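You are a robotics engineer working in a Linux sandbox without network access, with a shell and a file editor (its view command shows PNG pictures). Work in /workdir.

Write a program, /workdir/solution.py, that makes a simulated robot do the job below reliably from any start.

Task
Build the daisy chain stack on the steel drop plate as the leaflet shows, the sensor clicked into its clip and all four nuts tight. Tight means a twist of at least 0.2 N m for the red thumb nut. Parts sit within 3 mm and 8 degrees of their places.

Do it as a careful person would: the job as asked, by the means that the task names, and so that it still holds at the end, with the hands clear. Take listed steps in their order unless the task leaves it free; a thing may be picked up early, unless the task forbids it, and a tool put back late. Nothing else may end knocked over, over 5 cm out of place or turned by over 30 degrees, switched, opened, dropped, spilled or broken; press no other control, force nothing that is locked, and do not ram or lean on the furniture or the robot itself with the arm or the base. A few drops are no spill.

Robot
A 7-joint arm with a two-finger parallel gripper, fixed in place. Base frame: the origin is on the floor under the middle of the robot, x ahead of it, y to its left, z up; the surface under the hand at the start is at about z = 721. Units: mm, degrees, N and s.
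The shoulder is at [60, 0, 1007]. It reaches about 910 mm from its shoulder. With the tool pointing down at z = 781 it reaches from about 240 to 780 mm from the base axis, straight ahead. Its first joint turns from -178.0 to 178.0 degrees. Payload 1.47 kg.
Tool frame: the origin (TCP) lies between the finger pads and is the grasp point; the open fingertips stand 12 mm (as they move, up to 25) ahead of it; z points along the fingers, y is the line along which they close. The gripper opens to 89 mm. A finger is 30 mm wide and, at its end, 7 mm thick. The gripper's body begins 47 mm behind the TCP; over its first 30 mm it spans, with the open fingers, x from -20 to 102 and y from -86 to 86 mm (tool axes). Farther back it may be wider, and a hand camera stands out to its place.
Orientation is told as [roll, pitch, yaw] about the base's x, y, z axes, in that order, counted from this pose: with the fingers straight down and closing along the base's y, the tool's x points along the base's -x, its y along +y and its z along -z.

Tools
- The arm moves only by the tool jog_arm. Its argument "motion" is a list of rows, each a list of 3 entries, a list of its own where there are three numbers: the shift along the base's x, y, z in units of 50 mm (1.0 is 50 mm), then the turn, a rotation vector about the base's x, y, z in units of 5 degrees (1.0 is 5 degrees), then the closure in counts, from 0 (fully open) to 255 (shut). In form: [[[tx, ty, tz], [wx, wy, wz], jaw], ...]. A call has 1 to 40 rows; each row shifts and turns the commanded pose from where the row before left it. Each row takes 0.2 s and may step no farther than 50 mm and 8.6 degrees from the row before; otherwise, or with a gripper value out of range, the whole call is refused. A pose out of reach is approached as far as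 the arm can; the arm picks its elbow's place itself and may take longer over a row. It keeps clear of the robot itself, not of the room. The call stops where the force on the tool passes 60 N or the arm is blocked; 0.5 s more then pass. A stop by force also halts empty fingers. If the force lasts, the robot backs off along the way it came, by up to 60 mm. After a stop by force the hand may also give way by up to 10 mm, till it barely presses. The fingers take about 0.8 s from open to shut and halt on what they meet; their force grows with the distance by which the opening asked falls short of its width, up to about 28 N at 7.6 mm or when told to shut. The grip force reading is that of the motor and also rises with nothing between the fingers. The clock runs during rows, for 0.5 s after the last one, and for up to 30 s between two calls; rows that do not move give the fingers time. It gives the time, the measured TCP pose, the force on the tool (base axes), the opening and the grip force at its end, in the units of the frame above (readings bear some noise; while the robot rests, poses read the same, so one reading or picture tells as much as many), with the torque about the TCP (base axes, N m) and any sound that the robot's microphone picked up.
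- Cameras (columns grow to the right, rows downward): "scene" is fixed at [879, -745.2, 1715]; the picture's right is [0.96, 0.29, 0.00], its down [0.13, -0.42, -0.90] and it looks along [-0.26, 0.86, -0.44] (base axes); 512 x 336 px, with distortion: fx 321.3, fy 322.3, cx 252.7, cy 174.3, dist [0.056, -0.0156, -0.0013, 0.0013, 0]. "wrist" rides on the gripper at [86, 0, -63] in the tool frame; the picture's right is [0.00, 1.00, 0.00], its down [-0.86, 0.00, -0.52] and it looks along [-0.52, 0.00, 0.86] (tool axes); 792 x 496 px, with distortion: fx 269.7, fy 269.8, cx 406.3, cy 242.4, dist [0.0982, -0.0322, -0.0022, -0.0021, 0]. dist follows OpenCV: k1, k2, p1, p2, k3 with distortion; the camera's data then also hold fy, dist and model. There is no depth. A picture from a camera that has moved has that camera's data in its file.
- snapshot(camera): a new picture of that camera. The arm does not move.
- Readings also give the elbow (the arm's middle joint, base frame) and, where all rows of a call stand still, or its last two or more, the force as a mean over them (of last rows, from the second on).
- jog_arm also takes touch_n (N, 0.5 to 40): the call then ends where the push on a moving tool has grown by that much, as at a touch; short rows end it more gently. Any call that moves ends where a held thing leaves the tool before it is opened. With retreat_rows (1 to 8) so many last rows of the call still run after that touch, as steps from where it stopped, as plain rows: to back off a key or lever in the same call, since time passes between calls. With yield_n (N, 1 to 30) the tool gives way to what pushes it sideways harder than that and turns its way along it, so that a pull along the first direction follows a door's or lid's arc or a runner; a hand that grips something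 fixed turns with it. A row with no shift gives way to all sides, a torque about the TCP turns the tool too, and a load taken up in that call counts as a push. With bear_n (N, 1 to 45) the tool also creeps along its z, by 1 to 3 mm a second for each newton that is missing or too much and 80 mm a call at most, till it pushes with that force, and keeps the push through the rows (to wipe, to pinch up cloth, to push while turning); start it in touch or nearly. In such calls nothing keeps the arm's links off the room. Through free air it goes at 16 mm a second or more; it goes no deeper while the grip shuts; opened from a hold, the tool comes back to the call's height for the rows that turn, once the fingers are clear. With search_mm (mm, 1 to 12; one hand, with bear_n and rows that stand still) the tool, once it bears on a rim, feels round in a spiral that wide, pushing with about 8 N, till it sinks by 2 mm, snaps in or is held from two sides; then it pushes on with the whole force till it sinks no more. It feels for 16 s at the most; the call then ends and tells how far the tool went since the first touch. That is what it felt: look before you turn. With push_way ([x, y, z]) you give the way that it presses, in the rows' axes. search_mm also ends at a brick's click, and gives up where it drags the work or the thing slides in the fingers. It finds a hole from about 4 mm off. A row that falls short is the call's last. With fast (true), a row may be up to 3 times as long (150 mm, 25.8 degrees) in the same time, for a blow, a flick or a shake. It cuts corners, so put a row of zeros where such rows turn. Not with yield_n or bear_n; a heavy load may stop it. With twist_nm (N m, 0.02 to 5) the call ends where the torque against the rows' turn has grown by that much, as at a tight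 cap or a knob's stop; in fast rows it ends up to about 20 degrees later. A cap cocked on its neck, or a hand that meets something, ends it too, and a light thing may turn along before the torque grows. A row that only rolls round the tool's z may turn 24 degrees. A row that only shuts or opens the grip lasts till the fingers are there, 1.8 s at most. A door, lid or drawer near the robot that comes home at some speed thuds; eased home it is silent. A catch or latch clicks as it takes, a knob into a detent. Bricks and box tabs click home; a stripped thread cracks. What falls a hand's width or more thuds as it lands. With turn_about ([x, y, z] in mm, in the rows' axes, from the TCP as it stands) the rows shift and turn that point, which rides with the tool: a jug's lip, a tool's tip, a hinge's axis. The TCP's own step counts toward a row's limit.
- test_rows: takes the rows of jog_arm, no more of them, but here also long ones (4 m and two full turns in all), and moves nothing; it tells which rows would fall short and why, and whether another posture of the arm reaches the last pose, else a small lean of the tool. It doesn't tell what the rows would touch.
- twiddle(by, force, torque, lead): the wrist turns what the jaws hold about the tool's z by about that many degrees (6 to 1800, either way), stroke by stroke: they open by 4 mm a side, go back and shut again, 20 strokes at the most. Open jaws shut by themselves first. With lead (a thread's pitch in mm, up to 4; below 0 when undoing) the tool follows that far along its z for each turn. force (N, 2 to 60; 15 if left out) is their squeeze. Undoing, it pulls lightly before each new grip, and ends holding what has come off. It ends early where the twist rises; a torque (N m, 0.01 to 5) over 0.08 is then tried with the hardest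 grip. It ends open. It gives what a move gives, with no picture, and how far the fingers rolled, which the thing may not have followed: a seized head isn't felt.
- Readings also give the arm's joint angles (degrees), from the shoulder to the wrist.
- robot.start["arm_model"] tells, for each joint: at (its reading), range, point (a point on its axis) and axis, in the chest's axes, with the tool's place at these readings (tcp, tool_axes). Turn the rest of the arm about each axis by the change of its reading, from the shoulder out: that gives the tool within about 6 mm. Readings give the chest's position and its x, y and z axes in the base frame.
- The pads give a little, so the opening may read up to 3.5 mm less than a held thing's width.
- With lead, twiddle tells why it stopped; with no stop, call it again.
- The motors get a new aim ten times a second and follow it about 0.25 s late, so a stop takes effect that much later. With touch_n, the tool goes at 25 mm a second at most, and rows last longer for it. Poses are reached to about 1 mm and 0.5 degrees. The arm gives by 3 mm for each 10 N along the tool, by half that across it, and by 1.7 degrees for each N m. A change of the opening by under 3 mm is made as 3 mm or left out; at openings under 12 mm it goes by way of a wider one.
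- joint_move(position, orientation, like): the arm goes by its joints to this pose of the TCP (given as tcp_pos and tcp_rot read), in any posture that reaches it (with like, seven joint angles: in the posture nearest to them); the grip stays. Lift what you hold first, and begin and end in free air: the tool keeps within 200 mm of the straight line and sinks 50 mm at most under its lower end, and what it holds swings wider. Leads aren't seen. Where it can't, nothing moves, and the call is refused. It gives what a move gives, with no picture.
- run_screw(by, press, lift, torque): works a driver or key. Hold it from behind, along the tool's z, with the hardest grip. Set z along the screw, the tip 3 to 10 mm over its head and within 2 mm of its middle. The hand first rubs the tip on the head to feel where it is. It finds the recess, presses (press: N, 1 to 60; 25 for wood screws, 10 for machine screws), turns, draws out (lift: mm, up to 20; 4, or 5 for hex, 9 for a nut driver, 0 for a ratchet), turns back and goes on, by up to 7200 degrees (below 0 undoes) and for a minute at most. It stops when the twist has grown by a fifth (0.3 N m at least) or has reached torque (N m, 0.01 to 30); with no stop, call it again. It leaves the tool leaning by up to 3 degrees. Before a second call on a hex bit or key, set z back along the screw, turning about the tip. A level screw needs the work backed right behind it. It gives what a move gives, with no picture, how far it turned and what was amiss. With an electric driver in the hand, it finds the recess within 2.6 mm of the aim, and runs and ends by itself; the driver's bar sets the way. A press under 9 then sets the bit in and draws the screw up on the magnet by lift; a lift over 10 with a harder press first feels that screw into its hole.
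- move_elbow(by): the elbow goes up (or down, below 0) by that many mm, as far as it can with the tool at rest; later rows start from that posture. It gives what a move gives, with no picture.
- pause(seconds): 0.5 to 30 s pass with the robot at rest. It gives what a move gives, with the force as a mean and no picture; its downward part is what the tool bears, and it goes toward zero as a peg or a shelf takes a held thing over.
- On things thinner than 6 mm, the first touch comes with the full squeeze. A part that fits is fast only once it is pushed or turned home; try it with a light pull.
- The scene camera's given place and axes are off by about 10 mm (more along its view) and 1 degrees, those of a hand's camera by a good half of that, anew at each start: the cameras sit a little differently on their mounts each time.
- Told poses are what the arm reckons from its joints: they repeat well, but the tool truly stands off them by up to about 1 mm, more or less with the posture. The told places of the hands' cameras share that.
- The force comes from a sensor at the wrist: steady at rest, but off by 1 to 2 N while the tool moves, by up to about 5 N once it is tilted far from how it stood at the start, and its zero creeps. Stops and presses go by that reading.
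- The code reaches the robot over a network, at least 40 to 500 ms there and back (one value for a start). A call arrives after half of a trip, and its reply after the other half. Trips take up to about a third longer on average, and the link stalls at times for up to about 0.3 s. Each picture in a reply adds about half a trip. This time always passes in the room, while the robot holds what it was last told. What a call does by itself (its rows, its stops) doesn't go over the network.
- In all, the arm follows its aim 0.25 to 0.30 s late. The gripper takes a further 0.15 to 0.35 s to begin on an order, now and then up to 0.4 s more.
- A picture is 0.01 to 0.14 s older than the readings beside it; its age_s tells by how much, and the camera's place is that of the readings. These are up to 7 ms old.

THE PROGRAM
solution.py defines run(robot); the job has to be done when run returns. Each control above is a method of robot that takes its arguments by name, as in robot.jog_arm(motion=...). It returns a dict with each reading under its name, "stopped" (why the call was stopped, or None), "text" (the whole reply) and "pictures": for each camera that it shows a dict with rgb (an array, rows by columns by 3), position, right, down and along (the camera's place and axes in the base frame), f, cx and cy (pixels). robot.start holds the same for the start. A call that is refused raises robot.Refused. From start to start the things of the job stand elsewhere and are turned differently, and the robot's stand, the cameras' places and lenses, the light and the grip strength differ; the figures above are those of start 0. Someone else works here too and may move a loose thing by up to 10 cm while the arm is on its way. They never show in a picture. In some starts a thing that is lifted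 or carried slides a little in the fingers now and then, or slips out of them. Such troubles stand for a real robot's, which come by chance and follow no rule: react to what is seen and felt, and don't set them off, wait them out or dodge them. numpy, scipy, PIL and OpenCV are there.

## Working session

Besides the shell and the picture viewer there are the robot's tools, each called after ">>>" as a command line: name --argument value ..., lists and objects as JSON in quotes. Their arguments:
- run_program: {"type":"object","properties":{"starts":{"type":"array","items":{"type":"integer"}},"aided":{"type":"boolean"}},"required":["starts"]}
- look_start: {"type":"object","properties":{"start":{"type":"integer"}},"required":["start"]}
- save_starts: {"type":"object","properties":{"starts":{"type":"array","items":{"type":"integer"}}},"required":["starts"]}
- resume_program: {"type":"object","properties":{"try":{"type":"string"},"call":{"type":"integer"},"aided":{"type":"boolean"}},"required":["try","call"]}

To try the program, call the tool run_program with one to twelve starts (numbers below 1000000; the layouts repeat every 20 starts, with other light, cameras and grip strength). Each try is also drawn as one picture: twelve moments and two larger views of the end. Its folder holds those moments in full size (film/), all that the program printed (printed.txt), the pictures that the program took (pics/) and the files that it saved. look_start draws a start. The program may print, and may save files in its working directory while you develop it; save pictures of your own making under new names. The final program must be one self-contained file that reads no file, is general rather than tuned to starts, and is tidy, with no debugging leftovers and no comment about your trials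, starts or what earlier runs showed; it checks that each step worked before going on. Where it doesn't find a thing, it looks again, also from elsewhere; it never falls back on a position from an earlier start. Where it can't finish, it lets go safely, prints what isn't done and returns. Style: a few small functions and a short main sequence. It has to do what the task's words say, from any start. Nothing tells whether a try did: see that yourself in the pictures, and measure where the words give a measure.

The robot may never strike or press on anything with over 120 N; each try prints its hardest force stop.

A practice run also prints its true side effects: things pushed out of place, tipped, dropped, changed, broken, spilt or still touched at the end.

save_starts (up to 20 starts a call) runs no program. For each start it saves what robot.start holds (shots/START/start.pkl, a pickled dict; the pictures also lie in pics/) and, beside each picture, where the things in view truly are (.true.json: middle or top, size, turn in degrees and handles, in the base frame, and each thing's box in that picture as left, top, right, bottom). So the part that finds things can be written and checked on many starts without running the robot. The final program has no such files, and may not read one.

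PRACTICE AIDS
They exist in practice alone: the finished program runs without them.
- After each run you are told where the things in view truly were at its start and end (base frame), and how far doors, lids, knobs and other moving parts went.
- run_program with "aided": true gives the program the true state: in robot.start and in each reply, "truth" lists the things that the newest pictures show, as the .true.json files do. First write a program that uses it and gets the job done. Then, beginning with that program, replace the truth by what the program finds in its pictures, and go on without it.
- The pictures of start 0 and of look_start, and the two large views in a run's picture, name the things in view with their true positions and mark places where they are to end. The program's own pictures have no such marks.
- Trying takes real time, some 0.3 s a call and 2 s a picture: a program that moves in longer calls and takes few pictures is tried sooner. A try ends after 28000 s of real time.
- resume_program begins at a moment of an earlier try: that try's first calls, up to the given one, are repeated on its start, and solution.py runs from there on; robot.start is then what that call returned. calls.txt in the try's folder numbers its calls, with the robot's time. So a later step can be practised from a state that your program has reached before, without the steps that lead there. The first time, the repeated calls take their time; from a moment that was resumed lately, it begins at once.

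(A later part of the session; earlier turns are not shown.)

```bash
cd /workdir && cat src/f_job.py; cat dev/hook.py; cat dev/mk.sh
```

```text
# ---------------------------------------------------------------- taking parts

LEAST_LEAN, MOST_LEAN = -38, 68  # beyond these the hand meets the bench


def by_its_ends(load):
    return abs(load.axes[1, 2]) > 0.7


def upright_lean(load):
    """The lean of the hand at which the held part stands upright."""
    return 180 if by_its_ends(load) else heading([-load.axes[2, 2], load.axes[0, 2]])


def grip_width(part, axes):
    load = part.seen_from(part.foot, axes)
    if part.kind in BOARDS:
        return 32 if abs(load.axes[1, 0]) > 0.7 else 13
    return part.kind.height if by_its_ends(load) else 2 * part.kind.solids[0][5]


def grip_point(part, axes):
    """Where the TCP goes for the pads to hold the part with their corners off the bench."""
    _, _, _, low, high, half, _ = part.kind.solids[0]
    if part.upright:
        along, height, depth, clear = part.kind.grip_at, part.kind.grip_at, 5.0, 3.0
    else:
        along, depth, clear = (low + high) / 2, 1.0, 1.7
        height = min(half, 10.0) if part.axes[2, 2] > -0.7 else 5.0
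    sine, cosine = abs(axes[2, 0]), -axes[2, 2]
    lack = max(0.0, clear + 13.5 * sine + depth * cosine - height)
    slide = min(7.0, lack / sine) if sine > 0.1 else 0.0
    depth -= (lack - slide * sine) / cosine
    return part.at(UP * along) - axes @ [-np.sign(axes[2, 0]) * slide, 0, tip_reach(19) - depth]


def plan_grasp(bench, part):
    """The hand's axes for taking the part, other than those that have failed on it."""
    if abs(part.axes[2, 2]) < 0.97:
        facings, leans = heading(part.axes[:, 2]) + np.arange(0, 360, 90), range(-35, 61, 5)
    elif part.kind.solids[0][0] == "rod":
        facings, leans = azimuth(part.foot) + np.arange(-165, 166, 15), range(-30, 41, 10)
    else:
        facings, leans = heading(part.axes[:, 0]) + np.arange(0, 360, 90), range(-30, 41, 5)
    failed = [axes for dud, axes in bench.duds if dud.same_as(part)]
    poses = []
    for facing, lean in product(facings, leans):
        axes = hand(facing, lean)
        after, width = upright_lean(part.seen_from(part.foot, axes)), grip_width(part, axes)
        cost = 0.1 * abs(lean) + 8 * (abs(after) > 3) + 20 * (not LEAST_LEAN < after < MOST_LEAN)
        cost += 0.004 * abs(wrap(facing - azimuth(part.foot))) + max(0, abs(after) - 150)
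        cost += sum(6 * (abs(axes[:, 1] @ other[:, 1]) > 0.85)
                    + 15 * (angle_of(axes, other) < 25) for other in failed)
        poses.append((cost + 5 * (width > 30), grip_point(part, axes), axes, width + GAP))
    return bench.choose(poses)[1]


def look_closely(bench, guess):
    """Loose parts like the guess that show at or round its place, the best match first."""
    kind, spot, axes = guess.kind, bench.under(guess.middle), plan_grasp(bench, guess)
    views = bench.look_at(spot - 90 * axes[:, 2], axes, (45, -45))
    found = bench.loose(find(views, kind, spot, 170 if kind in BOARDS else 40, 4, tumbled=True))
    if not found or found[0].score < SURE:
        found += bench.loose(bench.search(views, kind, spot, 170, 30 if kind is SILVER else 8))
    return distinct(found)


def locate(bench, kind):
    """Finds a loose part of the kind from close by; searches the whole bench if need be."""
    bench.arm.open(89)
    for attempt in range(8):
        if not bench.best_guess(kind):
            bench.take_stock(bench.sweep(), [kind])
        if not (guess := bench.best_guess(kind)):
            break
        bench.parts.remove(guess)
        found = look_closely(bench, guess)
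        bench.remember(found)
        for part in found:
            close = np.hypot(*(part.middle - guess.middle)[:2]) < 45
            if close and part.score >= min(SURE, found[0].score) - 0.02 * attempt:
                bench.parts.remove(part)
                return part
    raise Mishap(f"no loose {kind.name} was found")


def sight_load(arm, view):
    """How far the held part shows off its known place, across the line of sight."""
    across = np.cross(arm.load.middle - CAMERA, [0, 1, 0])
    shifts = np.arange(-8, 8.1, 0.1)
    ways = np.outer(shifts, arm.axes @ across / np.linalg.norm(across))
    return shifts[edge_match([view.without_load()], arm.held, ways).argmax()]


def grasp(bench, part, axes):
    """Has a last look at the part and closes the fingers on it."""
    arm, width = bench.arm, grip_width(part, axes)
    arm.open(width + GAP)
    bench.travel(grip_point(part, axes) + UP * 28, axes)
    views = [bench.snap()]
    fit(views, [part], LEVEL)
    if rate(views, part) < FAINT:
        raise Mishap(f"the {part.kind.name} has moved")
    point = grip_point(part, axes)
    if arm.move(point, step=3, touch_n=4):
        if arm.position[2] > point[2] + 4.5:
            raise Mishap("something is in the fingers' way")
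        arm.move(arm.aim + UP)
    arm.shut()
    if not width - 3 < arm.opening < width + 2:
        raise Mishap(f"the {part.kind.name} isn't gripped squarely")
    arm.load = part.seen_from(arm.position, axes)
    arm.load.foot[1] -= arm.load.middle[1]


def pick(bench, part):
    """Takes the part and lifts it."""
    axes = plan_grasp(bench, part)
    try:
        grasp(bench, part, axes)
    except Mishap:
        bench.duds.append((part, axes))
        bench.remember([replace(part, score=HANDLED)])
        raise
    bench.arm.load_sighting = sight_load(bench.arm, bench.snap())
    bench.rise()


def set_down(bench):
    """Puts the held part on a free spot, upright if the hand can lean that far."""
    arm, load, opening = bench.arm, bench.arm.load, bench.arm.opening + GAP
    lean, best_side = upright_lean(load), 0
    if by_its_ends(load):
        lean = hand_angles(arm.axes)[1]
    elif not LEAST_LEAN - 3 < lean < MOST_LEAN + 3:
        lean, best_side = np.clip(lean - 90 * np.sign(lean), LEAST_LEAN, MOST_LEAN), 90
    rim = np.vstack([outline(load.kind, eye)[0] for eye in (UP * 1e3, UP * -1e3)])
    lowest = (np.vstack([load.at(rim), finger_points(arm.opening)]) @ hand(0, lean)[2]).min()
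    poses = []
    for rank, spot in enumerate(bench.free_spots(85 if load.kind in BOARDS else 45)):
        for side in range(-120, 121, 30):
            axes = hand(azimuth(spot) + side, lean)
            cost = 0.1 * rank + 0.02 * abs(abs(side) - best_side)
            point = bench.under(spot - axes @ load.middle) - UP * lowest
            part = load.carried_by(point, axes)
            if not part.upright:
                retake = hand(heading(part.axes[:, 2]), MOST_LEAN - 93)
                cost += min(100, bench.crowding(grip_point(part, retake), retake, opening))
            poses.append((cost, point, axes, opening))
    point, axes = bench.choose(poses)
    bench.travel(point + UP * 16, axes)
    arm.feel(-20, 3, 1.5)
    part = replace(arm.held, score=HANDLED)
    arm.open(opening)
    bench.rise()
    if abs(lean) > 20:
        arm.move(arm.aim, hand(azimuth(point)))
        arm.raise_elbow()
    bench.remember([part])


def fetch(bench, kind):
    """Ends with a part of the kind held upright; one taken at a slant is set down and retaken."""
    for _ in range(5):
        pick(bench, locate(bench, kind))
        if kind in BOARDS or abs(upright_lean(bench.arm.load)) < 3:
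            return
        set_down(bench)
    raise Mishap(f"the {kind.name} won't stand upright")


# ---------------------------------------------------------------- fitting parts

NUT_START = 59.2  # height of a nut's foot where the thread begins; its pitch is 1 mm
WRIST_RANGE = 160
TIGHT, TIGHT_ENOUGH = 0.3, 0.21
DABS = np.array([(0, 0), (-1, 0), (1, 0), (0, 1), (0, -1), (-1.9, 0), (1.9, 0),
                 *product((1.1, -1.1), repeat=2), (0, 0)])


def placing_axes(bench, kind, seat):
    """The hand's axes for putting the held part on its seat."""
    load, ahead = bench.arm.load, azimuth(bench.plate.at(seat))
    lean = upright_lean(load) if kind is not NUT else 0
    if kind.solids[0][0] == "rod":
        return hand(ahead + (140 if kind is NUT else 0), lean)
    facing = heading(bench.plate.axes[:, 0]) - heading(hand(0, lean) @ load.axes[:, 0])
    if kind is SENSOR:
        return hand(ahead + (facing - ahead + 45) % 90 - 45, lean)
    point = bench.plate.at(seat) - hand(facing, lean) @ load.foot
    return hand(facing + (0 if within_reach(point + UP * 70, hand(facing, lean)) else 180), lean)


def foot_height(bench):
    return bench.arm.held.foot[2] - bench.z


def line_up(bench, kind, seat, entry):
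    """Brings the held part over its seat, with its foot just above the height `entry`."""
    arm = bench.arm

    def pose(height):
        axes = placing_axes(bench, kind, seat)
        return bench.plate.at([*seat[:2], height]) - axes @ arm.load.foot, axes

    views = bench.follow_plate(*pose(entry), (130, -130) if kind in BOARDS else (0,))
    bench.travel(*pose(entry + 14))
    view = bench.snap()
    if abs(sight_load(arm, view) - arm.load_sighting) > 1.2:
        raise Mishap(f"the {kind.name} has slid in the fingers")
    if kind not in BOARDS:
        fit([*views, view], [bench.plate], LEVEL, (3, 2, 2))
        if edge_match([view], bench.plate)[0] < FAINT:
            raise Mishap("the plate has moved")
    for height in (7, 3.5):
        arm.move(*pose(entry + height))


def feel_way_in(bench, inside, stride):
    """Lowers the held part's foot below that height, dabbing about for the way if it catches."""
    arm = bench.arm
    above, level = arm.aim, hand(hand_angles(arm.axes)[0])[:, :2]
    for count, dab in enumerate(DABS):
        if count:
            if arm.feel(above[2] - arm.aim[2], 8, 3):
                return
            arm.move(above + stride * level @ dab)
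        arm.feel(inside - 2.5 - foot_height(bench), 4)
        if foot_height(bench) < inside + 0.1 * count:
            return
    raise Mishap(f"the {arm.load.kind.name} doesn't find its way in")


def put_on(bench, kind, seat):
    """Starts the held part on its way: into the clip's mouth or over the tips of the posts."""
    line_up(bench, kind, seat, CLIP_TOP if kind is SENSOR else POST_TOP)
    if kind is SENSOR:
        feel_way_in(bench, PLATE_TOP + 3.3, 0.9)
    else:
        feel_way_in(bench, NUT_START + 1.5 if kind is NUT else POST_TOP - 3.5, 1.4)


def lower_home(bench, height):
    """Slides the held part down its posts."""
    for step in (4, 2, 2):
        if foot_height(bench) > height + 1:
            bench.arm.feel(height - foot_height(bench), 7, step)
    if foot_height(bench) > height + 2.5:
        raise Mishap(f"the {bench.arm.load.kind.name} didn't go home")


def press_till_snap(arm):
    """Presses straight down, ever harder, till a snap is heard; tells whether one was."""
    lowest = arm.position[2] - 3.5
    way = -UP - 0.2 * turn("z", azimuth(arm.position))[:, 0]  # the arm bows outward under load
    for _ in range(16):
        if "snap" in arm.sounds or arm.force[2] > 46 or arm.position[2] < lowest:
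            break
        arm.move(arm.aim + 2.5 * way + arm.force * [0.15, 0.15, 0], step=1, touch_n=20)
    arm.move(arm.position + 0.5 * UP, step=3, touch_n=40)
    return "snap" in arm.sounds


def click_in(bench, height):
    """Snaps the held sensor into its clip; the fingertips push its top if the pads won't hold."""
    arm = bench.arm
    if press_till_snap(arm):
        return
    let_go(bench)
    arm.shut()
    top = bench.plate.at([CLIP_X, 0, height + SENSOR.height])
    bench.travel(top + UP * (tip_reach(0) + 8), arm.aim_axes)
    arm.feel(-10, 3)
    if not press_till_snap(arm):
        raise Mishap("the sensor didn't click in")


def start_thread(bench):
    """Turns the nut under a light push till a light pull shows that the thread has it."""
    arm, turned = bench.arm, 0.0
    for _ in range(2):
        turned += WRIST_RANGE - arm.joints[6]
        arm.roll(WRIST_RANGE - arm.joints[6], 12, bear_n=4)
        arm.forget_aim()
        arm.feel(1, 10)
        if arm.feel(3.5, 3, 0.5):
            return turned
        arm.feel(-6, 3)
        arm.roll(-WRIST_RANGE - arm.joints[6], 12)
    raise Mishap("the nut didn't take the thread")


def regrip_nut(arm, height):
    """Winds the open hand back and shuts it on the nut; tells the twist reading's zero."""
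    arm.open(38)
    arm.roll(-WRIST_RANGE - arm.joints[6], 23.5)
    arm.move(np.r_[arm.aim[:2], height])
    zero = arm.twist
    arm.shut()
    if not 21 < arm.opening < 27:
        raise Mishap("the nut isn't between the fingers")
    return zero


def run_stroke(arm, free):
    """Turns the nut, quickly for `free` degrees and then slowly; tells whether it has seated."""
    if free > 30 and arm.roll(min(free, WRIST_RANGE - arm.joints[6]), 23.5, twist_nm=0.15):
        return True
    room = WRIST_RANGE - arm.joints[6]
    return room > 30 and arm.roll(room, 8.1, twist_nm=0.12)


def tighten(arm, height):
    """Turns the seated nut on in small steps till it bears a tight twist at rest."""
    zero, borne = regrip_nut(arm, height), 0.0
    for count in range(45):
        arm.roll(4, 5)
        borne = max(borne, arm.twist - zero)
        if borne >= np.interp(count, [10, 30], [TIGHT, TIGHT_ENOUGH]):  # weak pads slip early
            return
    raise Mishap("the nut doesn't come tight")


def screw_down(bench, height):
    """Runs the held nut down its post and tightens it."""
    arm = bench.arm
    left = 360 * (min(foot_height(bench), NUT_START) - height)
    lowest = bench.z + height + arm.load.foot[2]
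    if left > 1200:
        left -= start_thread(bench)
    for _ in range(12):
        regrip_nut(arm, lowest + max(left, 0) / 360)
        before = arm.joints[6]
        seated = run_stroke(arm, left - 150)
        left -= arm.joints[6] - before
        if seated and left < 600:
            break
    tighten(arm, lowest)


# ---------------------------------------------------------------- the job

STEPS = [(SENSOR, (CLIP_X, 0, PLATE_TOP), click_in),
         *[(SILVER, (x, y, PLATE_TOP), lower_home) for x, y in POSTS],
         (GREEN, (STACK_X, 0, 26.0), lower_home),
         *[(BRASS, (x, y, 27.6), lower_home) for x, y in POSTS],
         (BLUE, (STACK_X, 0, 51.6), lower_home),
         *[(NUT, (x, y, 53.2), screw_down) for x, y in POSTS]]


def let_go(bench):
    bench.arm.open(max(bench.arm.opening, 14) + 12)
    bench.rise()


def on_seat(bench, kind, seat):
    """The part of that kind which the pictures show on the seat, or None."""
    bench.arm.open(89)
    place = bench.plate.at(seat)
    side = np.clip(wrap(hand_angles(bench.arm.axes)[0] - azimuth(place)), -140, 140)
    views = bench.follow_plate(place, hand(azimuth(place) + side), (35, -35))
    part = best_pose(views, [Thing(kind, bench.plate.axes, bench.plate.at(seat) + UP * lift)
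                             for lift in range(10 if kind is NUT else 2)], 1, 1)
    fit(views, [part], [1, 1, 1, 0, 0, 2], (2, 2))
    return part if rate(views, part) > (FAINT / 1.5 if kind is SILVER else GOOD) else None


def recover(bench, trouble):
    """Gets the hand empty and clear after a mishap. A part that sticks is left where it is."""
    arm = bench.arm
    if isinstance(trouble, Slip):
        lost = trouble.part
        bench.remember([Thing(lost.kind, np.eye(3), bench.under(lost.foot), HANDLED)])
    if arm.load and not arm.feel(max(2, bench.clear_height - arm.aim[2]), 9, 3):
        set_down(bench)
    else:
        let_go(bench)


def do_step(bench, kind, seat, secure):
    """Puts one part on the stack, trying again after mishaps."""
    trouble = part = None
    bench.arm.sounds = ""
    for _ in range(8):
        try:
            if trouble:
                recover(bench, trouble)
                part = on_seat(bench, kind, seat)
            bench.arm.raise_elbow()
            if part and secure is lower_home:
                return
            if part:
                grasp(bench, part, plan_grasp(bench, part))
            else:
                fetch(bench, kind)
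                put_on(bench, kind, seat)
            secure(bench, seat[2])
            let_go(bench)
            if on_seat(bench, kind, seat):
                return
            raise Mishap(f"the {kind.name} doesn't show on its seat")
        except (Mishap, bench.arm.robot.Refused) as error:
            trouble = error
    raise trouble


def run(robot):
    bench, done = Bench(Arm(robot)), 0
    try:
        bench.get_to_know()
        bench.touch_plate()
        for kind, seat, secure in STEPS:
            do_step(bench, kind, seat, secure)
            bench.add_to_stack(kind, seat)
            done += 1
        bench.arm.go_home()
    except (Mishap, robot.Refused) as error:
        print(f"Stopped: {error}. Not fitted:", ", ".join(kind.name for kind, _, _ in STEPS[done:]))
        try:
            recover(bench, error)
        except (Mishap, robot.Refused):
            bench.arm.open(89)


# ======== development logging
import sys, pickle, time, traceback
np.set_printoptions(precision=2, suppress=True, linewidth=200)
_CAP, _CHECK, _DROP, _CALM, _STEPS = 2000, True, 0.09, 0.5, None
_G = dict(t=0, n=0, shots=[], bench=None, truth=[])
def _log(*a):
    with open('log.txt', 'a') as f: print('%d %.0f' % (_G['n'], _G['t']), *a, file=f)
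def _who(k=2):
    f = sys._getframe(k); L = []
    while f and f.f_code.co_name not in ('run', 'do_step'):
        if f.f_code.co_name not in ('jog', 'w', '<listcomp>'): L.append(f.f_code.co_name)
        f = f.f_back
    return '.'.join(L[::-1])
def _th(t):
    return t and '%s %s yaw %.1f tilt %.1f/%.0f s=%.2f' % (t.kind.name[:6], t.foot, heading(t.axes[:, 0]), np.degrees(np.arccos(np.clip(t.axes[2, 2], -1, 1))), heading(t.axes[:, 2]), t.score)
def _pk(t): return t and (t.kind.name, t.axes.copy(), t.foot.copy(), t.kind.covers)
class _Rec:
    def __init__(s, r): s.r = r; s.start = r.start; s.Refused = r.Refused
    def __getattr__(s, name):
        def w(**k):
            if _G['t'] > _CAP: raise KeyboardInterrupt
            if _DROP and name == 'jog_arm' and _G['bench'].arm.load and _who().endswith('travel.move') and _G['rng'].random() < _DROP and _G.get('drops', 0) < 1:
                a = _G['bench'].arm; _G['drops'] = 1; _G['n'] += 1; _log('INJECTED DROP', _who(), _G['bench'].plate.local(a.held.foot))
                s.r.jog_arm(motion=[[[0, 0, 0], [0, 0, 0], int(255 * (1 - (a.opening + 8) / 88.7))]] * 4 + [[[0, 0, 0], [0, 0, 0], 255]] * 5)
            _G['n'] += 1
            try: r = getattr(s.r, name)(**k)
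            except Exception as e: _log('REFUSED', name, _who(), e); raise
            b = _G['bench']; a = b.arm
            if name == 'snapshot':
                _G['truth'] = r.get('truth') or []
                _G['shots'].append(dict(n=_G['n'], name=_who(), pic={x: y for x, y in r['pictures']['wrist'].items() if x != 'rgb'}, truth=r.get('truth'), r={x: y for x, y in a.reply.items() if x not in ('pictures', 'truth')}, mount=b.mount.copy(), gain=b.gain.copy(), z=b.z, load=_pk(a.load), plate=_pk(b.plate)))
                if a.load:
                    h = a.held
                    for t in _G['truth']:
                        if 'centre' in t and np.linalg.norm(h.middle - t['centre']) < 15: _log('   TRUE held off', (t['centre'] - h.middle) @ a.axes, 'tilt', t.get('tilt'))
            elif name == 'test_rows':
                if 'fall' in r['text']: _log(_who(), r['text'][:150])
            else:
                _G['t'] = r['time']; ex = ''
                if a.load and b.plate:
                    h = a.load.carried_by(np.array(r['tcp_pos']), turn('xyz', r['tcp_rot']) @ np.diag([-1., 1, -1])); ex = 'foot %s' % b.plate.local(h.foot)
                _log(_who(), {x: y for x, y in k.items() if x not in ('motion', 'like', 'position', 'orientation', 'push_way')} or '', r['tcp_pos'], r['tcp_rot'], 'F', r['force'], 'Tz', r['torque'][2], 'w', r['grip_width'], 'J7 %.0f' % r['joint angles'][6], ex, 'HEARD %s' % r['heard'] if 'heard' in r else '', 'STOP ' + r['stopped'].replace('the force on the tool changed by as much as was asked', 'touch').split('; the commanded')[0][:90] if r['stopped'] else '')
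            return r
        return w
def _wrap(name, show, owner=None):
    f = getattr(owner, name) if owner else globals()[name]
    def w(*a, **k):
        r = f(*a, **k); t = show(r, *a)
        if t: _log('  >', _who() + '.' + name, t)
        return r
    setattr(owner, name, w) if owner else globals().__setitem__(name, w)
_wrap('find', lambda r, v, k, *a: k.name + ': ' + ' | '.join(map(_th, r[:6])))
_wrap('sight_load', lambda r, arm, *a: '%.1f' % r)
_wrap('rate', lambda r, v, t: None if _who(3).split('.')[-1] in ('find', 'see_load') else _th(t) + (' loc %s' % _G['bench'].plate.local(t.foot) if _G['bench'].plate else ''))
_wrap('line_up', lambda r, b, *a: _th(b.plate))
_wrap('touch_plate', lambda r, b: 'z %.2f mount %s' % (b.z, b.mount), Bench)
_wrap('get_to_know', lambda r, b: 'z %.2f mount %s gain %s' % (b.z, b.mount, b.gain), Bench)
def _done(r, b, k, *a):
    _G['drops'] = 0; _G['done'] = _G.get('done', 0) + 1
    pickle.dump(_G['shots'], open('shots.pkl', 'wb'))
    return 'DONE ' + k.name
_wrap('do_step', _done)
_wrap('follow_plate', lambda r, b, *a: '%s match %.2f' % (_th(b.plate), edge_match(r, b.plate)[0]), Bench)
def _check_nuts(b):
    arm = b.arm
    def yaw(p):
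        b.snap(); return [t['yaw'] for t in _G['truth'] if 'nut' in t['name'] and np.linalg.norm(p - t['centre']) < 20]
    for _, seat, _ in STEPS[-4:]:
        p = b.plate.at(seat); ax = hand(azimuth(p) + 100); arm.open(50)
        b.travel(p + UP * 29.5, ax); out = yaw(p)
        zero = regrip_nut(arm, p[2] + 29.5); out += [round(arm.twist - zero, 2)] + yaw(p)
        for i in range(12):
            arm.roll(2.5, 5); out += ['%.2f:%s' % (arm.twist - zero, ''.join('%d' % wrap(out[0] - y) for y in yaw(p)))]
            if arm.twist - zero > .32: break
        arm.open(50)
        _log('NUTCHECK', out); b.rise()
_bi = Bench.__init__
def _binit(s, arm): _bi(s, arm); _G['bench'] = s
Bench.__init__ = _binit
def _minit(s, *a): Exception.__init__(s, *a); _log('MISHAP', _who(), *a)
Mishap.__init__ = _minit
_run = run
def run(robot):
    t0 = time.time()
    _G['rng'] = np.random.default_rng(int(np.asarray(robot.start['pictures']['wrist']['rgb']).sum()))
    if _G['rng'].random() < _CALM: globals()['_DROP'] = 0
    if _STEPS: STEPS[:] = [STEPS[i] for i in _STEPS]
    try:
        _run(_Rec(robot))
        if _CHECK and _G.get('done') == 15 and robot.start.get('truth'):
            globals()['_CAP'] = 1e9; _check_nuts(_G['bench'])
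    except KeyboardInterrupt: _log('CRASH time cap')
    except Exception: _log('CRASH', traceback.format_exc())
    finally:
        b = _G['bench']; pickle.dump(_G['shots'], open('shots.pkl', 'wb'))
        if b.heights is not None: cv2.imwrite('heights.png', np.uint8(np.sqrt(b.heights / 200) * 255)[::-1])
        _log('END real', round(time.time() - t0))
cd /workdir; cat src/*.py > solution.py; [ "$1" = final ] || cat dev/hook.py >> solution.py; python -c "import solution"
```

```bash
cd /workdir && dev/L 016_start47 745 795 | cut -c1-260
```

```text
745 1256 set_down.raise_elbow {by: 200} [477.8 188.2 825.5] [-0.1 0.1 -155.7] F [-0.3 -0.1 0.2] w 40.6 J7 -160 
751 1262 > look_closely.find thumb nut: thumb [487.67 186.08 710.5 ] yaw 0.0 tilt 0.0/-173 s=0.72 | thumb [521.63 226.12 722.6 ] yaw -149.4 tilt 90.0/30 s=0.48
753 1265 grasp.open [503.7 145.1 825.3] [0.1 0.0 -156.6] F [-0.2 0.0 0.0] w 40.2 J7 -156 
754 1267 grasp.travel [487.6 186.0 825.6] [0.1 0.0 -156.6] F [-0.2 0.1 0.0] w 40.2 J7 -151 
755 1268 grasp.travel [487.1 186.4 767.9] [0.1 0.0 -156.6] F [0.1 0.2 0.3] w 40.2 J7 -148 
756 1268 > grasp.rate thumb [487.62 185.63 710.5 ] yaw 0.0 tilt 0.0/-169 s=0.61 loc [376.65 -72.11 -0. ]
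757 1272 grasp {touch_n: 4} [487.2 185.1 739.7] [0.1 0.0 -156.6] F [-0.2 0.0 0.2] w 40.2 J7 -147 
758 1273 grasp.shut.open [487.1 185.1 740.0] [0.1 0.0 -156.6] F [-0.1 -0.1 0.5] w 24.6 J7 -147 
759 1273 TRUE held off [0.5 -0.51 -0. ] tilt 0
759 1273 > sight_load -0.3
762 1280 recover.feel {touch_n: 9} [400.6 281.5 827.6] [0.1 -0.1 -87.9] F [-0.2 0.0 0.0] w 24.6 J7 -175 foot [247.76 -55.72 87.6 ] 
764 1283 recover.set_down.travel [463.1 211.2 825.6] [0.1 0.2 -152.0] F [0.0 0.1 -0.1] w 24.6 J7 -130 foot [341.71 -68.01 85.6 ] 
765 1284 recover.set_down.travel [462.7 211.8 754.9] [0.1 0.2 -151.9] F [-0.3 0.3 0.3] w 24.6 J7 -128 foot [341.02 -67.81 14.9 ] 
766 1288 recover.set_down.feel {touch_n: 3} [462.7 212.1 740.0] [0.1 0.2 -151.9] F [-0.5 -0.1 0.7] w 24.6 J7 -127 foot [340.82 -67.59 0. ] STOP 14: touch
767 1290 recover.set_down.open [462.8 212.0 740.0] [0.1 0.2 -151.9] F [-0.4 -0.1 0.4] w 40.6 J7 -127 
773 1298 > on_seat.follow_plate steel [248.47 485.93 710.5 ] yaw -40.8 tilt 0.0/132 s=0.54 match 0.54
773 1298 > on_seat.rate thumb [258.84 436.78 763.23] yaw -40.8 tilt 0.0/132 s=-0.00 loc [39.97 -30.43 52.73]
774 1300 raise_elbow {by: 200} [291.2 423.2 825.3] [-0.2 0.1 -151.9] F [-0.3 0.3 0.2] w 88.9 J7 -135 
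780 1306 > look_closely.find thumb nut: thumb [463.57 212.38 710.5 ] yaw 0.0 tilt 0.0/-173 s=0.72
782 1310 grasp.open [482.1 172.0 825.8] [-0.2 0.1 -152.4] F [-0.1 0.2 0.1] w 40.6 J7 -156 
783 1311 grasp.travel [463.8 212.7 825.7] [-0.1 0.1 -152.4] F [-0.3 -0.2 -0.2] w 40.6 J7 -150 
784 1313 grasp.travel [463.6 213.2 767.8] [-0.2 0.1 -152.4] F [0.2 0.0 0.1] w 40.6 J7 -146 
785 1313 > grasp.rate thumb [463.36 212.14 710.5 ] yaw 0.0 tilt 0.0/-157 s=0.57 loc [341.57 -66.82 -0. ]
786 1316 grasp {touch_n: 4} [463.8 213.0 739.6] [-0.2 0.0 -152.4] F [0.0 0.1 0.1] w 40.6 J7 -145 
787 1318 grasp.shut.open [463.9 213.0 739.9] [-0.2 0.1 -152.4] F [0.0 0.2 0.4] w 24.6 J7 -145 
788 1318 TRUE held off [0.05 -0.34 -0. ] tilt 0
788 1318 > sight_load 0.3
791 1324 recover.feel {touch_n: 9} [384.7 299.6 827.3] [-0.2 0.0 -84.7] F [-0.1 0.1 0.0] w 24.6 J7 -175 foot [225.45 -52.71 87.4 ] 
793 1327 recover.set_down.travel [464.6 210.9 825.6] [0.3 -0.1 -152.3] F [-0.1 0.1 0.1] w 24.6 J7 -131 foot [343.12 -67.87 85.7 ] 
794 1329 recover.set_down.travel [464.2 212.3 755.0] [-0.2 -0.1 -152.2] F [0.1 0.0 -0.1] w 24.6 J7 -129 foot [341.67 -66.98 15.1 ] 
795 1332 recover.set_down.feel {touch_n: 3} [463.8 212.0 739.9] [-0.2 -0.1 -152.2] F [-0.2 0.1 0.4] w 24.6 J7 -128 foot [341.56 -67.47 0. ] STOP 13: touch
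```

```bash
cd /workdir && grep -B3 -A1 "didn't get where" runs/016_start39/log.txt runs/016_start70/log.txt runs/016_start48/log.txt -h | cut -c1-280
```

```text
298 402 raise_elbow {'by': 200} [275.2, 472.0, 841.0] [0.2, -0.1, -110.7] F [0.2, 0.5, 0.0] Tz 0.0 w 88.8 J7 -13   
299 402 fetch.locate.open  [275.2, 472.0, 841.0] [0.2, -0.1, -110.7] F [0.3, 0.4, 0.1] Tz 0.01 w 88.8 J7 -13   
301 407 fetch.locate.look_closely.look_at.travel.move  [-9.6, 526.3, 841.5] [-0.2, -0.1, 135.1] F [0.3, 0.2, 0.3] Tz 0.0 w 88.8 J7 132   
301 407 MISHAP fetch.locate.look_closely.look_at.travel.move the arm didn't get where it was sent
302 407 recover.let_go.open  [-9.3, 526.1, 841.4] [-0.2, -0.1, 135.1] F [0.2, 0.3, 0.4] Tz 0.0 w 88.8 J7 132   
--
534 688 put_on.line_up.follow_plate.look_at.travel.move  [297.3, 501.8, 861.9] [0.2, 40.1, -51.0] F [-0.2, -0.4, -0.7] Tz 0.0 w 13.2 J7 83 foot [-137.41  -42.46  119.  ]  
535 688    TRUE held off [ 0.67 -0.45  1.09] tilt 0
536 691 put_on.line_up.follow_plate.look_at.travel.move  [488.7, 348.6, 862.0] [0.3, 40.1, -51.1] F [-0.1, -0.3, -0.7] Tz 0.0 w 13.2 J7 74 foot [101.93  10.71 119.1 ]  
536 691 MISHAP put_on.line_up.follow_plate.look_at.travel.move the arm didn't get where it was sent
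537 692 recover.feel.move {'touch_n': 9} [488.3, 349.0, 864.0] [0.3, 40.1, -51.1] F [-0.2, -0.3, -0.7] Tz -0.01 w 13.2 J7 74 foot [101.37  10.65 121.1 ]  
--
200 277 fetch.pick.grasp.open  [259.9, 505.6, 826.5] [-0.3, 0.3, -76.9] F [-0.2, 0.1, 0.0] Tz 0.0 w 30.4 J7 -36   
201 279 fetch.pick.grasp.travel.move  [251.4, 524.5, 826.3] [-0.4, -24.9, -126.0] F [0.3, -0.1, 0.3] Tz 0.0 w 30.4 J7 10   
202 280 fetch.pick.grasp.travel.move  [250.6, 525.3, 789.2] [-0.5, -24.9, -125.9] F [1.1, -0.2, 0.2] Tz 0.0 w 30.4 J7 8   STOP stopped in row 3: the force on the tool passed its limit at 60 N (the readings are from af
202 280 MISHAP fetch.pick.grasp.travel.move the arm didn't get where it was sent
203 282 recover.let_go.open  [249.8, 525.3, 789.6] [-0.4, -24.8, -125.9] F [0.4, 0.2, -0.2] Tz -0.01 w 42.4 J7 8   
--
446 590 fetch.pick.grasp.open  [367.1, 397.5, 826.6] [0.2, -25.0, -125.5] F [0.5, -0.1, -0.4] Tz -0.03 w 29.5 J7 4   
447 593 fetch.pick.grasp.travel.move  [259.2, 387.2, 826.9] [-0.1, -25.0, -38.5] F [0.0, 0.2, -0.1] Tz -0.02 w 29.5 J7 -44   
448 595 fetch.pick.grasp.travel.move  [257.4, 389.2, 789.4] [0.1, -25.0, -38.7] F [0.3, 0.0, 1.9] Tz -0.06 w 30.0 J7 -39   STOP stopped in row 3: the force on the tool passed its limit at 83 N (the readings are from af
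448 595 MISHAP fetch.pick.grasp.travel.move the arm didn't get where it was sent
449 596 recover.let_go.open  [257.2, 387.2, 787.7] [-0.4, -25.1, -38.7] F [-0.5, -3.1, 1.1] Tz -0.05 w 42.8 J7 -39   
```

```bash
cd /workdir && ls runs/016_start47 | head -20; grep -E "^(760|761|762) " runs/016_start47/log.txt | cut -c1-300; sed -n 755,765p runs/016_start47/calls.txt | cut -c1-600; echo; sed -n 299,303p runs/016_start39/calls.txt | cut -c1-600;  sed -n 535,538p runs/016_start70/calls.txt | cut -c1-600
```

```text
calls.txt
film
film.png
heights.png
log.txt
pics
printed.txt
shots.pkl
solution.py
760 1275 fetch.pick.rise.move  [486.9, 185.2, 825.5] [0.1, 0.0, -156.6] F [-0.1, 0.1, 0.0] Tz 0.01 w 24.6 J7 -150 foot [376.73 -72.31  85.5 ]  
761 1278 put_on.line_up.follow_plate.look_at.travel.move  [401.0, 280.8, 825.5] [0.2, -0.1, -87.9] F [-0.1, -0.1, 0.2] Tz 0.01 w 24.6 J7 -175 foot [248.55 -55.95  85.5 ]  
761 1278 MISHAP put_on.line_up.follow_plate.look_at.travel.move the arm didn't get where it was sent
762 1280 recover.feel.move {'touch_n': 9} [400.6, 281.5, 827.6] [0.1, -0.1, -87.9] F [-0.2, 0.0, 0.0] Tz 0.01 w 24.6 J7 -175 foot [247.76 -55.72  87.6 ]  
755 1268.1 s jog_arm
756 1268.5 s snapshot
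757 1271.5 s jog_arm
758 1273.3 s jog_arm
759 1273.6 s snapshot
760 1275.4 s jog_arm
761 1278.3 s jog_arm
762 1279.5 s jog_arm
763 1279.9 s test_rows
764 1282.6 s jog_arm
765 1284.3 s jog_arm

299 402.4 s jog_arm
300 402.6 s test_rows
301 406.6 s jog_arm
302 407.4 s jog_arm
303 408.2 s jog_arm
535 688.6 s snapshot
536 690.9 s jog_arm
537 691.7 s jog_arm
538 691.9 s test_rows
```

```bash
cd /workdir && dev/L 016_start48 184 204 | cut -c1-330; echo ...;  dev/L 016_start48 416 452 | cut -c1-330
```

```text
184 258 TRUE held off [0.94 1.41 -1.6 ] tilt 0
184 258 > sight_load -0.1
187 263 recover.let_go.open [217.7 519.9 826.6] [0.4 -0.2 -106.8] F [0.0 -0.2 0.0] w 25.9 J7 -2 
192 268 > on_seat.follow_plate steel [257.95 452.97 711.4 ] yaw -38.1 tilt 0.0/23 s=0.38 match 0.38
192 268 > on_seat.rate silver [220.36 521.34 725.63] yaw -38.1 tilt 0.0/23 s=0.00 loc [-71.79 30.56 14.23]
198 273 > look_closely.find silver spacer: silver [243.89 513.38 724.3 ] yaw -131.5 tilt 90.0/54 s=0.24 | silver [234.85 520.55 724.3 ] yaw -132.2 tilt 90.0/53 s=0.22
198 273 > look_closely.search.find silver spacer: silver [243.89 513.38 724.3 ] yaw -131.5 tilt 90.0/54 s=0.24 | silver [263.82 387.2 724.3 ] yaw -170.5 tilt 90.0/12 s=0.
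198 273 > look_closely.search.find silver spacer: 
200 277 grasp.open [259.9 505.6 826.5] [-0.3 0.3 -76.9] F [-0.2 0.1 0.0] w 30.4 J7 -36 
201 279 grasp.travel [251.4 524.5 826.3] [-0.4 -24.9 -126.0] F [0.3 -0.1 0.3] w 30.4 J7 10 
202 280 grasp.travel [250.6 525.3 789.2] [-0.5 -24.9 -125.9] F [1.1 -0.2 0.2] w 30.4 J7 8 STOP 3: the force on the tool passed its limit at 60 N (the readings are from af
202 280 MISHAP grasp.travel the arm didnt get where it was sent
203 282 recover.let_go.open [249.8 525.3 789.6] [-0.4 -24.8 -125.9] F [0.4 0.2 -0.2] w 42.4 J7 8 
...
416 544 > look_closely.find silver spacer: 
416 544 > look_closely.search.find silver spacer: 
416 544 > look_closely.search.find silver spacer: silver [276.56 396.99 746.3 ] yaw -36.3 tilt 90.0/141 s=0.20
421 551 > look_closely.find silver spacer: silver [354.67 469.46 718.3 ] yaw -3.1 tilt 90.0/-3 s=0.24
421 551 > look_closely.search.find silver spacer: silver [354.67 469.46 718.3 ] yaw -3.1 tilt 90.0/-3 s=0.24 | silver [203.76 519.34 724.3 ] yaw -45.9 tilt 90.0/134 s=0.2
421 551 > look_closely.search.find silver spacer: silver [222.94 519.23 732.3 ] yaw 166.3 tilt 90.0/166 s=0.22 | silver [311.9 445.94 732.3 ] yaw 122.9 tilt 90.0/116 s=0.
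423 555 grasp.open [452.5 438.6 826.7] [0.0 -34.9 178.0] F [0.2 -0.2 -0.6] w 29.5 J7 39 
424 561 grasp.travel [375.9 469.3 825.3] [0.0 49.8 -2.7] F [0.6 0.0 -0.7] w 29.5 J7 -127 
425 562 grasp.travel [375.8 469.4 768.3] [-0.1 49.9 -2.8] F [0.7 0.3 -0.6] w 29.5 J7 -129 
426 562 > grasp.rate silver [354.31 467.67 718.3 ] yaw -3.1 tilt 90.0/-3 s=-0.06 loc [67.86 70.55 6.9 ]
426 562 MISHAP grasp the silver spacer has moved
427 564 recover.let_go.open [375.8 469.3 768.4] [-0.1 49.8 -2.9] F [0.6 0.0 -0.6] w 41.5 J7 -129 
433 571 > on_seat.follow_plate steel [257.86 455.05 711.4 ] yaw -38.2 tilt 0.0/17 s=0.43 match 0.43
433 571 > on_seat.rate silver [272.11 407.49 725.61] yaw -38.2 tilt 0.0/17 s=-0.03 loc [40.61 -28.56 14.21]
439 580 > look_closely.find silver spacer: silver [355.25 470.04 718.3 ] yaw 176.0 tilt 90.0/-4 s=0.25
439 580 > look_closely.search.find silver spacer: silver [355.25 470.04 718.3 ] yaw 176.0 tilt 90.0/-4 s=0.25 | silver [248.87 387.33 732.3 ] yaw -65.7 tilt 90.0/111 s=0.
439 580 > look_closely.search.find silver spacer: silver [181.62 475.08 732.3 ] yaw 3.0 tilt 90.0/1 s=0.23 | silver [223.29 519.6 732.3 ] yaw -15.5 tilt 90.0/164 s=0.23 |
444 586 > look_closely.find silver spacer: silver [269.41 379.47 718.3 ] yaw -33.9 tilt 90.0/141 s=0.25 | silver [280.46 395.33 732.3 ] yaw 141.0 tilt 90.0/139 s=0.20
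444 586 > look_closely.search.find silver spacer: silver [181.64 474.02 725.4 ] yaw -0.0 tilt 0.0/36 s=0.32 | silver [269.41 379.47 718.3 ] yaw -33.9 tilt 90.0/141 s=0.25
444 586 > look_closely.search.find silver spacer: silver [191.58 476.29 731.4 ] yaw 0.0 tilt 0.0/29 s=0.31 | silver [282.7 394.58 732.3 ] yaw -36.0 tilt 90.0/147 s=0.25
446 590 grasp.open [367.1 397.5 826.6] [0.2 -25.0 -125.5] F [0.5 -0.1 -0.4] w 29.5 J7 4 
447 593 grasp.travel [259.2 387.2 826.9] [-0.1 -25.0 -38.5] F [0.0 0.2 -0.1] w 29.5 J7 -44 
448 595 grasp.travel [257.4 389.2 789.4] [0.1 -25.0 -38.7] F [0.3 0.0 1.9] w 30.0 J7 -39 STOP 3: the force on the tool passed its limit at 83 N (the readings are from af
448 595 MISHAP grasp.travel the arm didnt get where it was sent
449 596 recover.let_go.open [257.2 387.2 787.7] [-0.4 -25.1 -38.7] F [-0.5 -3.1 1.1] w 42.8 J7 -39 
```

```bash
cd /workdir && cat dev/C.py | head -40; cat dev/P.py; cat dev/lib.py; dev/L 016_start47 722 746 | cut -c1-200
```

```text
# python dev/C.py run:n[:x,y,z][:half] ... crops round a base point (default: between the fingertips)
exec(open('/workdir/dev/lib.py').read())
ims=[]
for a in sys.argv[1:]:
    a=a.split(':'); run=a[0]; s=[s for s in load(run) if s['n']<=int(a[1])][-1]
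    v=shot(run,s); p=np.array(eval(a[2]),float) if len(a)>2 and a[2] else s['r']['tcp_pos']+rpy(s['r']['tcp_rot'])@[0,0,40]
    h=int(a[3]) if len(a)>3 else 70
    u=v.project(p[None])[0].clip([h,h],[792-h,496-h]).astype(int)
    im=cv2.resize(np.clip(v.rgb*v.gain,0,255).astype(np.uint8)[u[1]-h:u[1]+h,u[0]-h:u[0]+h,::-1],(320,320),interpolation=cv2.INTER_CUBIC)
    cv2.putText(im,run[9:]+' %d'%s['n'],(3,18),0,.6,(0,0,255),2); ims.append(im)
sheet(ims,cols=min(5,len(ims)),size=(320,320))
# python dev/P.py run n n n ... : whole pictures with plate / load outlines
exec(open('/workdir/dev/lib.py').read())
run=sys.argv[1]; ns=list(map(int,sys.argv[2:])); ims=[]
for s in load(run):
    if s['n'] in ns:
        v=shot(run,s); im=np.clip(v.rgb*v.gain,0,255).astype(np.uint8)[...,::-1].copy()
        if os.environ.get('O'):
          for o in [unpk(s['plate']), s['load'] and held(s)]:
            if o:
                for u in v.edges_of(o)[1]: cv2.circle(im,tuple(int(a) for a in u*16),8,(255,255,0),-1,cv2.LINE_AA,4)
        cv2.putText(im,str(s['n']),(5,25),0,.8,(0,0,255),2); ims.append(im)
sheet(ims,cols=min(len(ims),2 if len(ims)<=4 else 3),size=(792,496) if len(ims)<=4 else (560,350))
import sys, pickle, time, glob, os, json
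src=''.join(open(f).read() for f in sorted(glob.glob('/workdir/src/*.py')))
exec(compile(src,'/tmp/sol_all.py','exec')); open('/tmp/sol_all.py','w').write(src)
np.set_printoptions(precision=2, suppress=True, linewidth=170)
def load(run):
    S=pickle.load(open(f'/workdir/runs/{run}/shots.pkl', 'rb'))
    F=sorted(glob.glob(f'/workdir/runs/{run}/pics/*_wrist.png'),key=lambda f:int(os.path.basename(f).split('_')[0]))
    for s,f in zip(S[::-1],F[::-1]): s['file']=f
    return S
def truths(S):
    T = {}
    for s in S:
        for t in s['truth'] or []:
            if 'centre' in t: T[t['name'], tuple(t['centre'])] = t
    return list(T.values())
def sheet(ims, out='/tmp/a.png', cols=4, size=(400, 300)):
    L = []
    for i in ims:
        if i.ndim==2: i=np.dstack([i]*3)
        s = min(size[0] / i.shape[1], size[1] / i.shape[0]); i = cv2.resize(np.clip(i,0,255).astype(np.uint8), (max(1,int(i.shape[1] * s)), max(1,int(i.shape[0] * s))), interpolation=cv2.INTER_AREA if s < 1 else cv2.INTER_CUBIC)
        c = np.zeros((size[1], size[0], 3), np.uint8); c[:i.shape[0], :i.shape[1]] = i; L.append(c)
    while len(L) % cols: L.append(L[0] * 0)
    cv2.imwrite(out, np.vstack([np.hstack(L[i:i + cols]) for i in range(0, len(L), cols)]))
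def draw(v, things, sc=4, pad=15, text=''):
    im = cv2.resize(np.clip(v.rgb*v.gain,0,255).astype(np.uint8)[..., ::-1], None, fx=sc, fy=sc, interpolation=cv2.INTER_CUBIC); U = []
    for o in things:
        px=v.edges_of(o)[1]; U.append(px); U.append(v.project(o.middle[None]).clip(0,[791,495]))
        for u in px: cv2.circle(im, tuple(int(a) for a in ((u + .5) * sc - .5) * 16), 14, (255, 255, 0), -1, cv2.LINE_AA, 4)
    if U:
        U = np.vstack(U); a = np.maximum(U.min(0) - pad, 0).astype(int) * sc; b = (U.max(0) + pad).astype(int) * sc
        im=im[a[1]:b[1], a[0]:b[0]].copy()
    if text: cv2.putText(im,text,(2,int(im.shape[1]/16)+2),0,im.shape[1]/450,(0,0,255),max(1,im.shape[1]//250))
    return im
KN={'short silver spacer':SILVER,'long brass spacer':BRASS,'red thumb nut':NUT,'green daisy chain board':GREEN,'blue daisy chain board':BLUE,'steel drop plate':PLATE,'purple shock sensor':SENSOR}
RUNS=[f'008_start{s}' for s in (1,2,4,5,7,8,9,11,12,13,14,18)]+[f'003_start{s}' for s in (0,3,6,10)]
def rpy(r): return turn('xyz',r)@np.diag([-1.,1,-1])
def mkview(s,m=np.zeros(6),g=1):
    r=s['r']; R=rpy(r['tcp_rot']); F=finger_points(r['grip_width'])
    return View(s['pic'],[(F*[1,k,1])@R.T+r['tcp_pos'] for k in (1,-1)],m,g)
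KINDS={k.name:k for k in (SENSOR,SILVER,BRASS,GREEN,BLUE,NUT,PLATE)}
def unpk(p): return p and Thing(replace(KINDS[p[0]],covers=p[3]) if p[3] else KINDS[p[0]],p[1].copy(),p[2].copy())
def shot(run,s,load=False):
    """View of a logged shot"""
    s['pic']['rgb']=cv2.imread(s['file'])[...,::-1].copy()
    return mkview(s,s['mount'],s['gain'])
def held(s): return unpk(s['load']).carried_by(np.array(s['r']['tcp_pos']),rpy(s['r']['tcp_rot']))
def survey_views(run,n=15):
    """The first views of a run, from the picture files alone."""
    V=[]
    for f in sorted(glob.glob(f'/workdir/runs/{run}/pics/*_wrist.png'),key=lambda f:int(os.path.basename(f).split('_')[0]))[1:n+1]:
        p=json.load(open(f[:-3]+'json')); p['rgb']=cv2.imread(f)[...,::-1].copy()
        A=np.column_stack([p['right'],p['down'],p['along']]); R=A@np.array([[0,1,0],[-.857,0,-.515],[-.515,0,.857]])
        pos=np.array(p['position'])-R@CAMERA
        V.append(View(p,[(finger_points(88.7)*[1,k,1])@R.T+pos for k in (1,-1)],np.zeros(6),GAIN))
    return V
GAIN=np.ones(3)
722 1213 > on_seat.follow_plate steel [249.21 486. 710.5 ] yaw -40.7 tilt 0.0/136 s=0.32 match 0.32
722 1213 > on_seat.rate thumb [174.9 512.15 764.6 ] yaw -40.7 tilt 0.0/135 s=0.65 loc [-73.38 -28.67 54.1 ]
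722 1213 > .do_step DONE thumb nut
728 1223 > look_closely.find thumb nut: thumb [602.22 615.56 710.5 ] yaw -0.0 tilt 0.0/167 s=0.70
730 1227 grasp.open [623.0 527.4 825.3] [0.0 39.9 -101.5] F [0.2 0.3 0.0] w 40.2 J7 -72 
731 1229 grasp.travel [599.2 606.4 826.2] [-0.4 39.9 -116.5] F [-0.1 0.3 0.0] w 40.2 J7 -44 
732 1231 grasp.travel [599.1 606.3 769.3] [-0.3 39.9 -116.5] F [-0.1 0.1 -0.1] w 40.2 J7 -48 
733 1231 > grasp.rate thumb [601.99 615.54 710.5 ] yaw -0.0 tilt 0.0/87 s=0.60 loc [182.85 328.33 -0. ]
734 1234 grasp {touch_n: 4} [598.6 605.8 741.4] [-0.3 39.9 -116.5] F [0.3 0.3 0.1] w 40.2 J7 -50 
735 1235 grasp.shut.open [598.6 605.8 741.7] [-0.3 39.9 -116.5] F [0.4 0.4 0.3] w 24.6 J7 -50 
736 1235 TRUE held off [0.7 -0.48 0.57] tilt 0
736 1235 > sight_load -0.0
739 1243 set_down.travel [477.7 187.7 825.0] [0.4 39.9 173.8] F [-0.7 -0.1 0.0] w 24.6 J7 -44 foot [376.28 -71.42 83.28] 
740 1245 set_down.travel [477.6 187.5 756.7] [0.1 40.1 173.7] F [-0.4 0.2 -0.3] w 24.6 J7 -35 foot [376.34 -71.46 15.02] 
741 1248 set_down.feel {touch_n: 3} [478.1 187.5 741.6] [0.1 40.2 173.7] F [-0.3 0.2 0.4] w 24.6 J7 -34 foot [376.77 -71.1 -0.06] STOP 14: touch
742 1250 set_down.open [477.3 187.0 741.7] [0.1 40.2 173.7] F [-0.3 0.1 0.3] w 40.6 J7 -33 
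744 1254 set_down [477.1 187.6 825.4] [0.2 0.0 -155.7] F [0.1 0.2 0.2] w 40.6 J7 -133 
745 1256 set_down.raise_elbow {by: 200} [477.8 188.2 825.5] [-0.1 0.1 -155.7] F [-0.3 -0.1 0.2] w 40.6 J7 -160 
```

```bash
cd /workdir && for r in runs/01[0-6]*; do grep -B3 "MISHAP.*slipped" $r/log.txt | grep -v "TRUE\|sight_load\|^--" | awk -v r=$(basename $r) '{L[NR]=$0} /MISHAP/{ if (L[NR-2] !~ /INJECTED/) {print r; print "   " L[NR-2]; print "   " L[NR-1]; print "   " $0}}' ; done | sed -E 's/F \[.*Tz [-0-9.]+//' | cut -c1-260
```

```text
011_start27
   
   319 448 fetch.pick.rise.move  [3.7, 622.8, 824.9] [-0.2, -0.3, 142.8]  w 1.3 J7 131 foot [-269.29  -56.69   90.56]  
   319 448 MISHAP fetch.pick.rise.move.__init__ the silver spacer slipped out of the fingers
015_start43
   
   218 366 fetch.pick.rise.move  [438.6, 234.8, 815.9] [0.2, 0.2, -103.5]  w 0.0 J7 -41 foot [ 260.88 -126.38   75.  ]  STOP stopped in row 4: the held thing left the tool
   218 366 MISHAP fetch.pick.rise.move.__init__ the silver spacer slipped out of the fingers
015_start43
   272 442 fetch.pick.rise.move  [604.7, 302.4, 827.8] [0.1, -0.4, 134.1]  w 14.0 J7 68 foot [323.16  41.93  87.  ]  
   273 443 put_on.line_up.follow_plate.look_at.travel.move  [554.1, 335.5, 828.0] [0.0, -0.1, 155.3]  w 0.0 J7 55 foot [264.65  27.32  87.2 ] HEARD thud STOP stopped in row 3: the held thing left the tool
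   273 443 MISHAP put_on.line_up.follow_plate.look_at.travel.move.__init__ the silver spacer slipped out of the fingers
015_start50
   
   523 752 fetch.pick.rise.move  [371.3, 723.3, 857.7] [0.2, 40.0, -161.5]  w 0.0 J7 66 foot [-251.74  161.09  115.09]  STOP stopped in row 5: the held thing left the tool
   523 752 MISHAP fetch.pick.rise.move.__init__ the blue board slipped out of the fingers
016_start38
   147 257 fetch.pick.rise.move  [440.4, 455.8, 833.4] [-0.3, -0.1, -174.8]  w 13.2 J7 36 foot [121.5  61.5  87.4]  
   148 260 put_on.line_up.follow_plate.look_at.travel.move  [269.2, 483.1, 833.1] [0.1, 0.0, -118.8]  w 0.0 J7 3 foot [-19.98 -38.36  87.1 ]  STOP stopped in row 10: the held thing left the tool
   148 260 MISHAP put_on.line_up.follow_plate.look_at.travel.move.__init__ the silver spacer slipped out of the fingers
016_start38
   679 1082 fetch.pick.rise.move  [485.5, 186.1, 832.0] [0.1, -0.1, -156.2]  w 24.1 J7 -4 foot [341.92 -99.08  85.2 ]  
   680 1086 put_on.line_up.follow_plate.look_at.travel.move  [377.0, 382.1, 832.0] [-0.1, -0.3, -27.4]  w 0.0 J7 -101 foot [126.93 -35.56  85.2 ] HEARD thud, thud STOP stopped in row 18: the held thing left the tool
   680 1086 MISHAP put_on.line_up.follow_plate.look_at.travel.move.__init__ the thumb nut slipped out of the fingers
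016_start48
   84 142 fetch.pick.rise.move  [228.5, 334.6, 826.6] [0.1, -24.8, 148.4]  w 16.1 J7 56 foot [  32.07 -113.37   92.53]  
   86 144 fetch.set_down.travel.move  [227.9, 329.8, 826.3] [0.2, 3.7, 148.5]  w 0.0 J7 99 foot [  47.67 -116.06   85.65]  STOP stopped in row 5: the held thing left the tool
   86 144 MISHAP fetch.set_down.travel.move.__init__ the sensor slipped out of the fingers
016_start48
   185 259 fetch.pick.rise.move  [380.8, 406.6, 826.4] [0.2, -0.3, -53.1]  w 13.7 J7 -76 foot [126.24  39.92  86.5 ]  
   186 262 put_on.line_up.follow_plate.look_at.travel.move  [217.6, 520.0, 826.7] [0.4, -0.2, -106.8]  w 0.0 J7 -2 foot [-71.94  28.62  86.8 ]  STOP stopped in row 8: the held thing left the tool
   186 262 MISHAP put_on.line_up.follow_plate.look_at.travel.move.__init__ the silver spacer slipped out of the fingers
016_start48
   186 262 MISHAP put_on.line_up.follow_plate.look_at.travel.move.__init__ the silver spacer slipped out of the fingers
   545 721 fetch.pick.rise.move  [108.9, 659.3, 825.3] [-0.2, 0.2, 120.6]  w 0.0 J7 148 foot [-237.95   67.75   89.52]  STOP stopped in row 4: the held thing left the tool
   545 721 MISHAP fetch.pick.rise.move.__init__ the silver spacer slipped out of the fingers
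016_start60
   
   534 666 fetch.pick.rise.move  [523.3, 318.7, 836.8] [0.1, 0.2, -70.5]  w 0.0 J7 -71 foot [165.85  61.34  86.4 ]  STOP stopped in row 4: the held thing left the tool
   534 666 MISHAP fetch.pick.rise.move.__init__ the thumb nut slipped out of the fingersgrep: runs/012_start42/log.txt: No such file or directory
grep: runs/013_start42/log.txt: No such file or directory
grep: runs/014_start42/log.txt: No such file or directory
```

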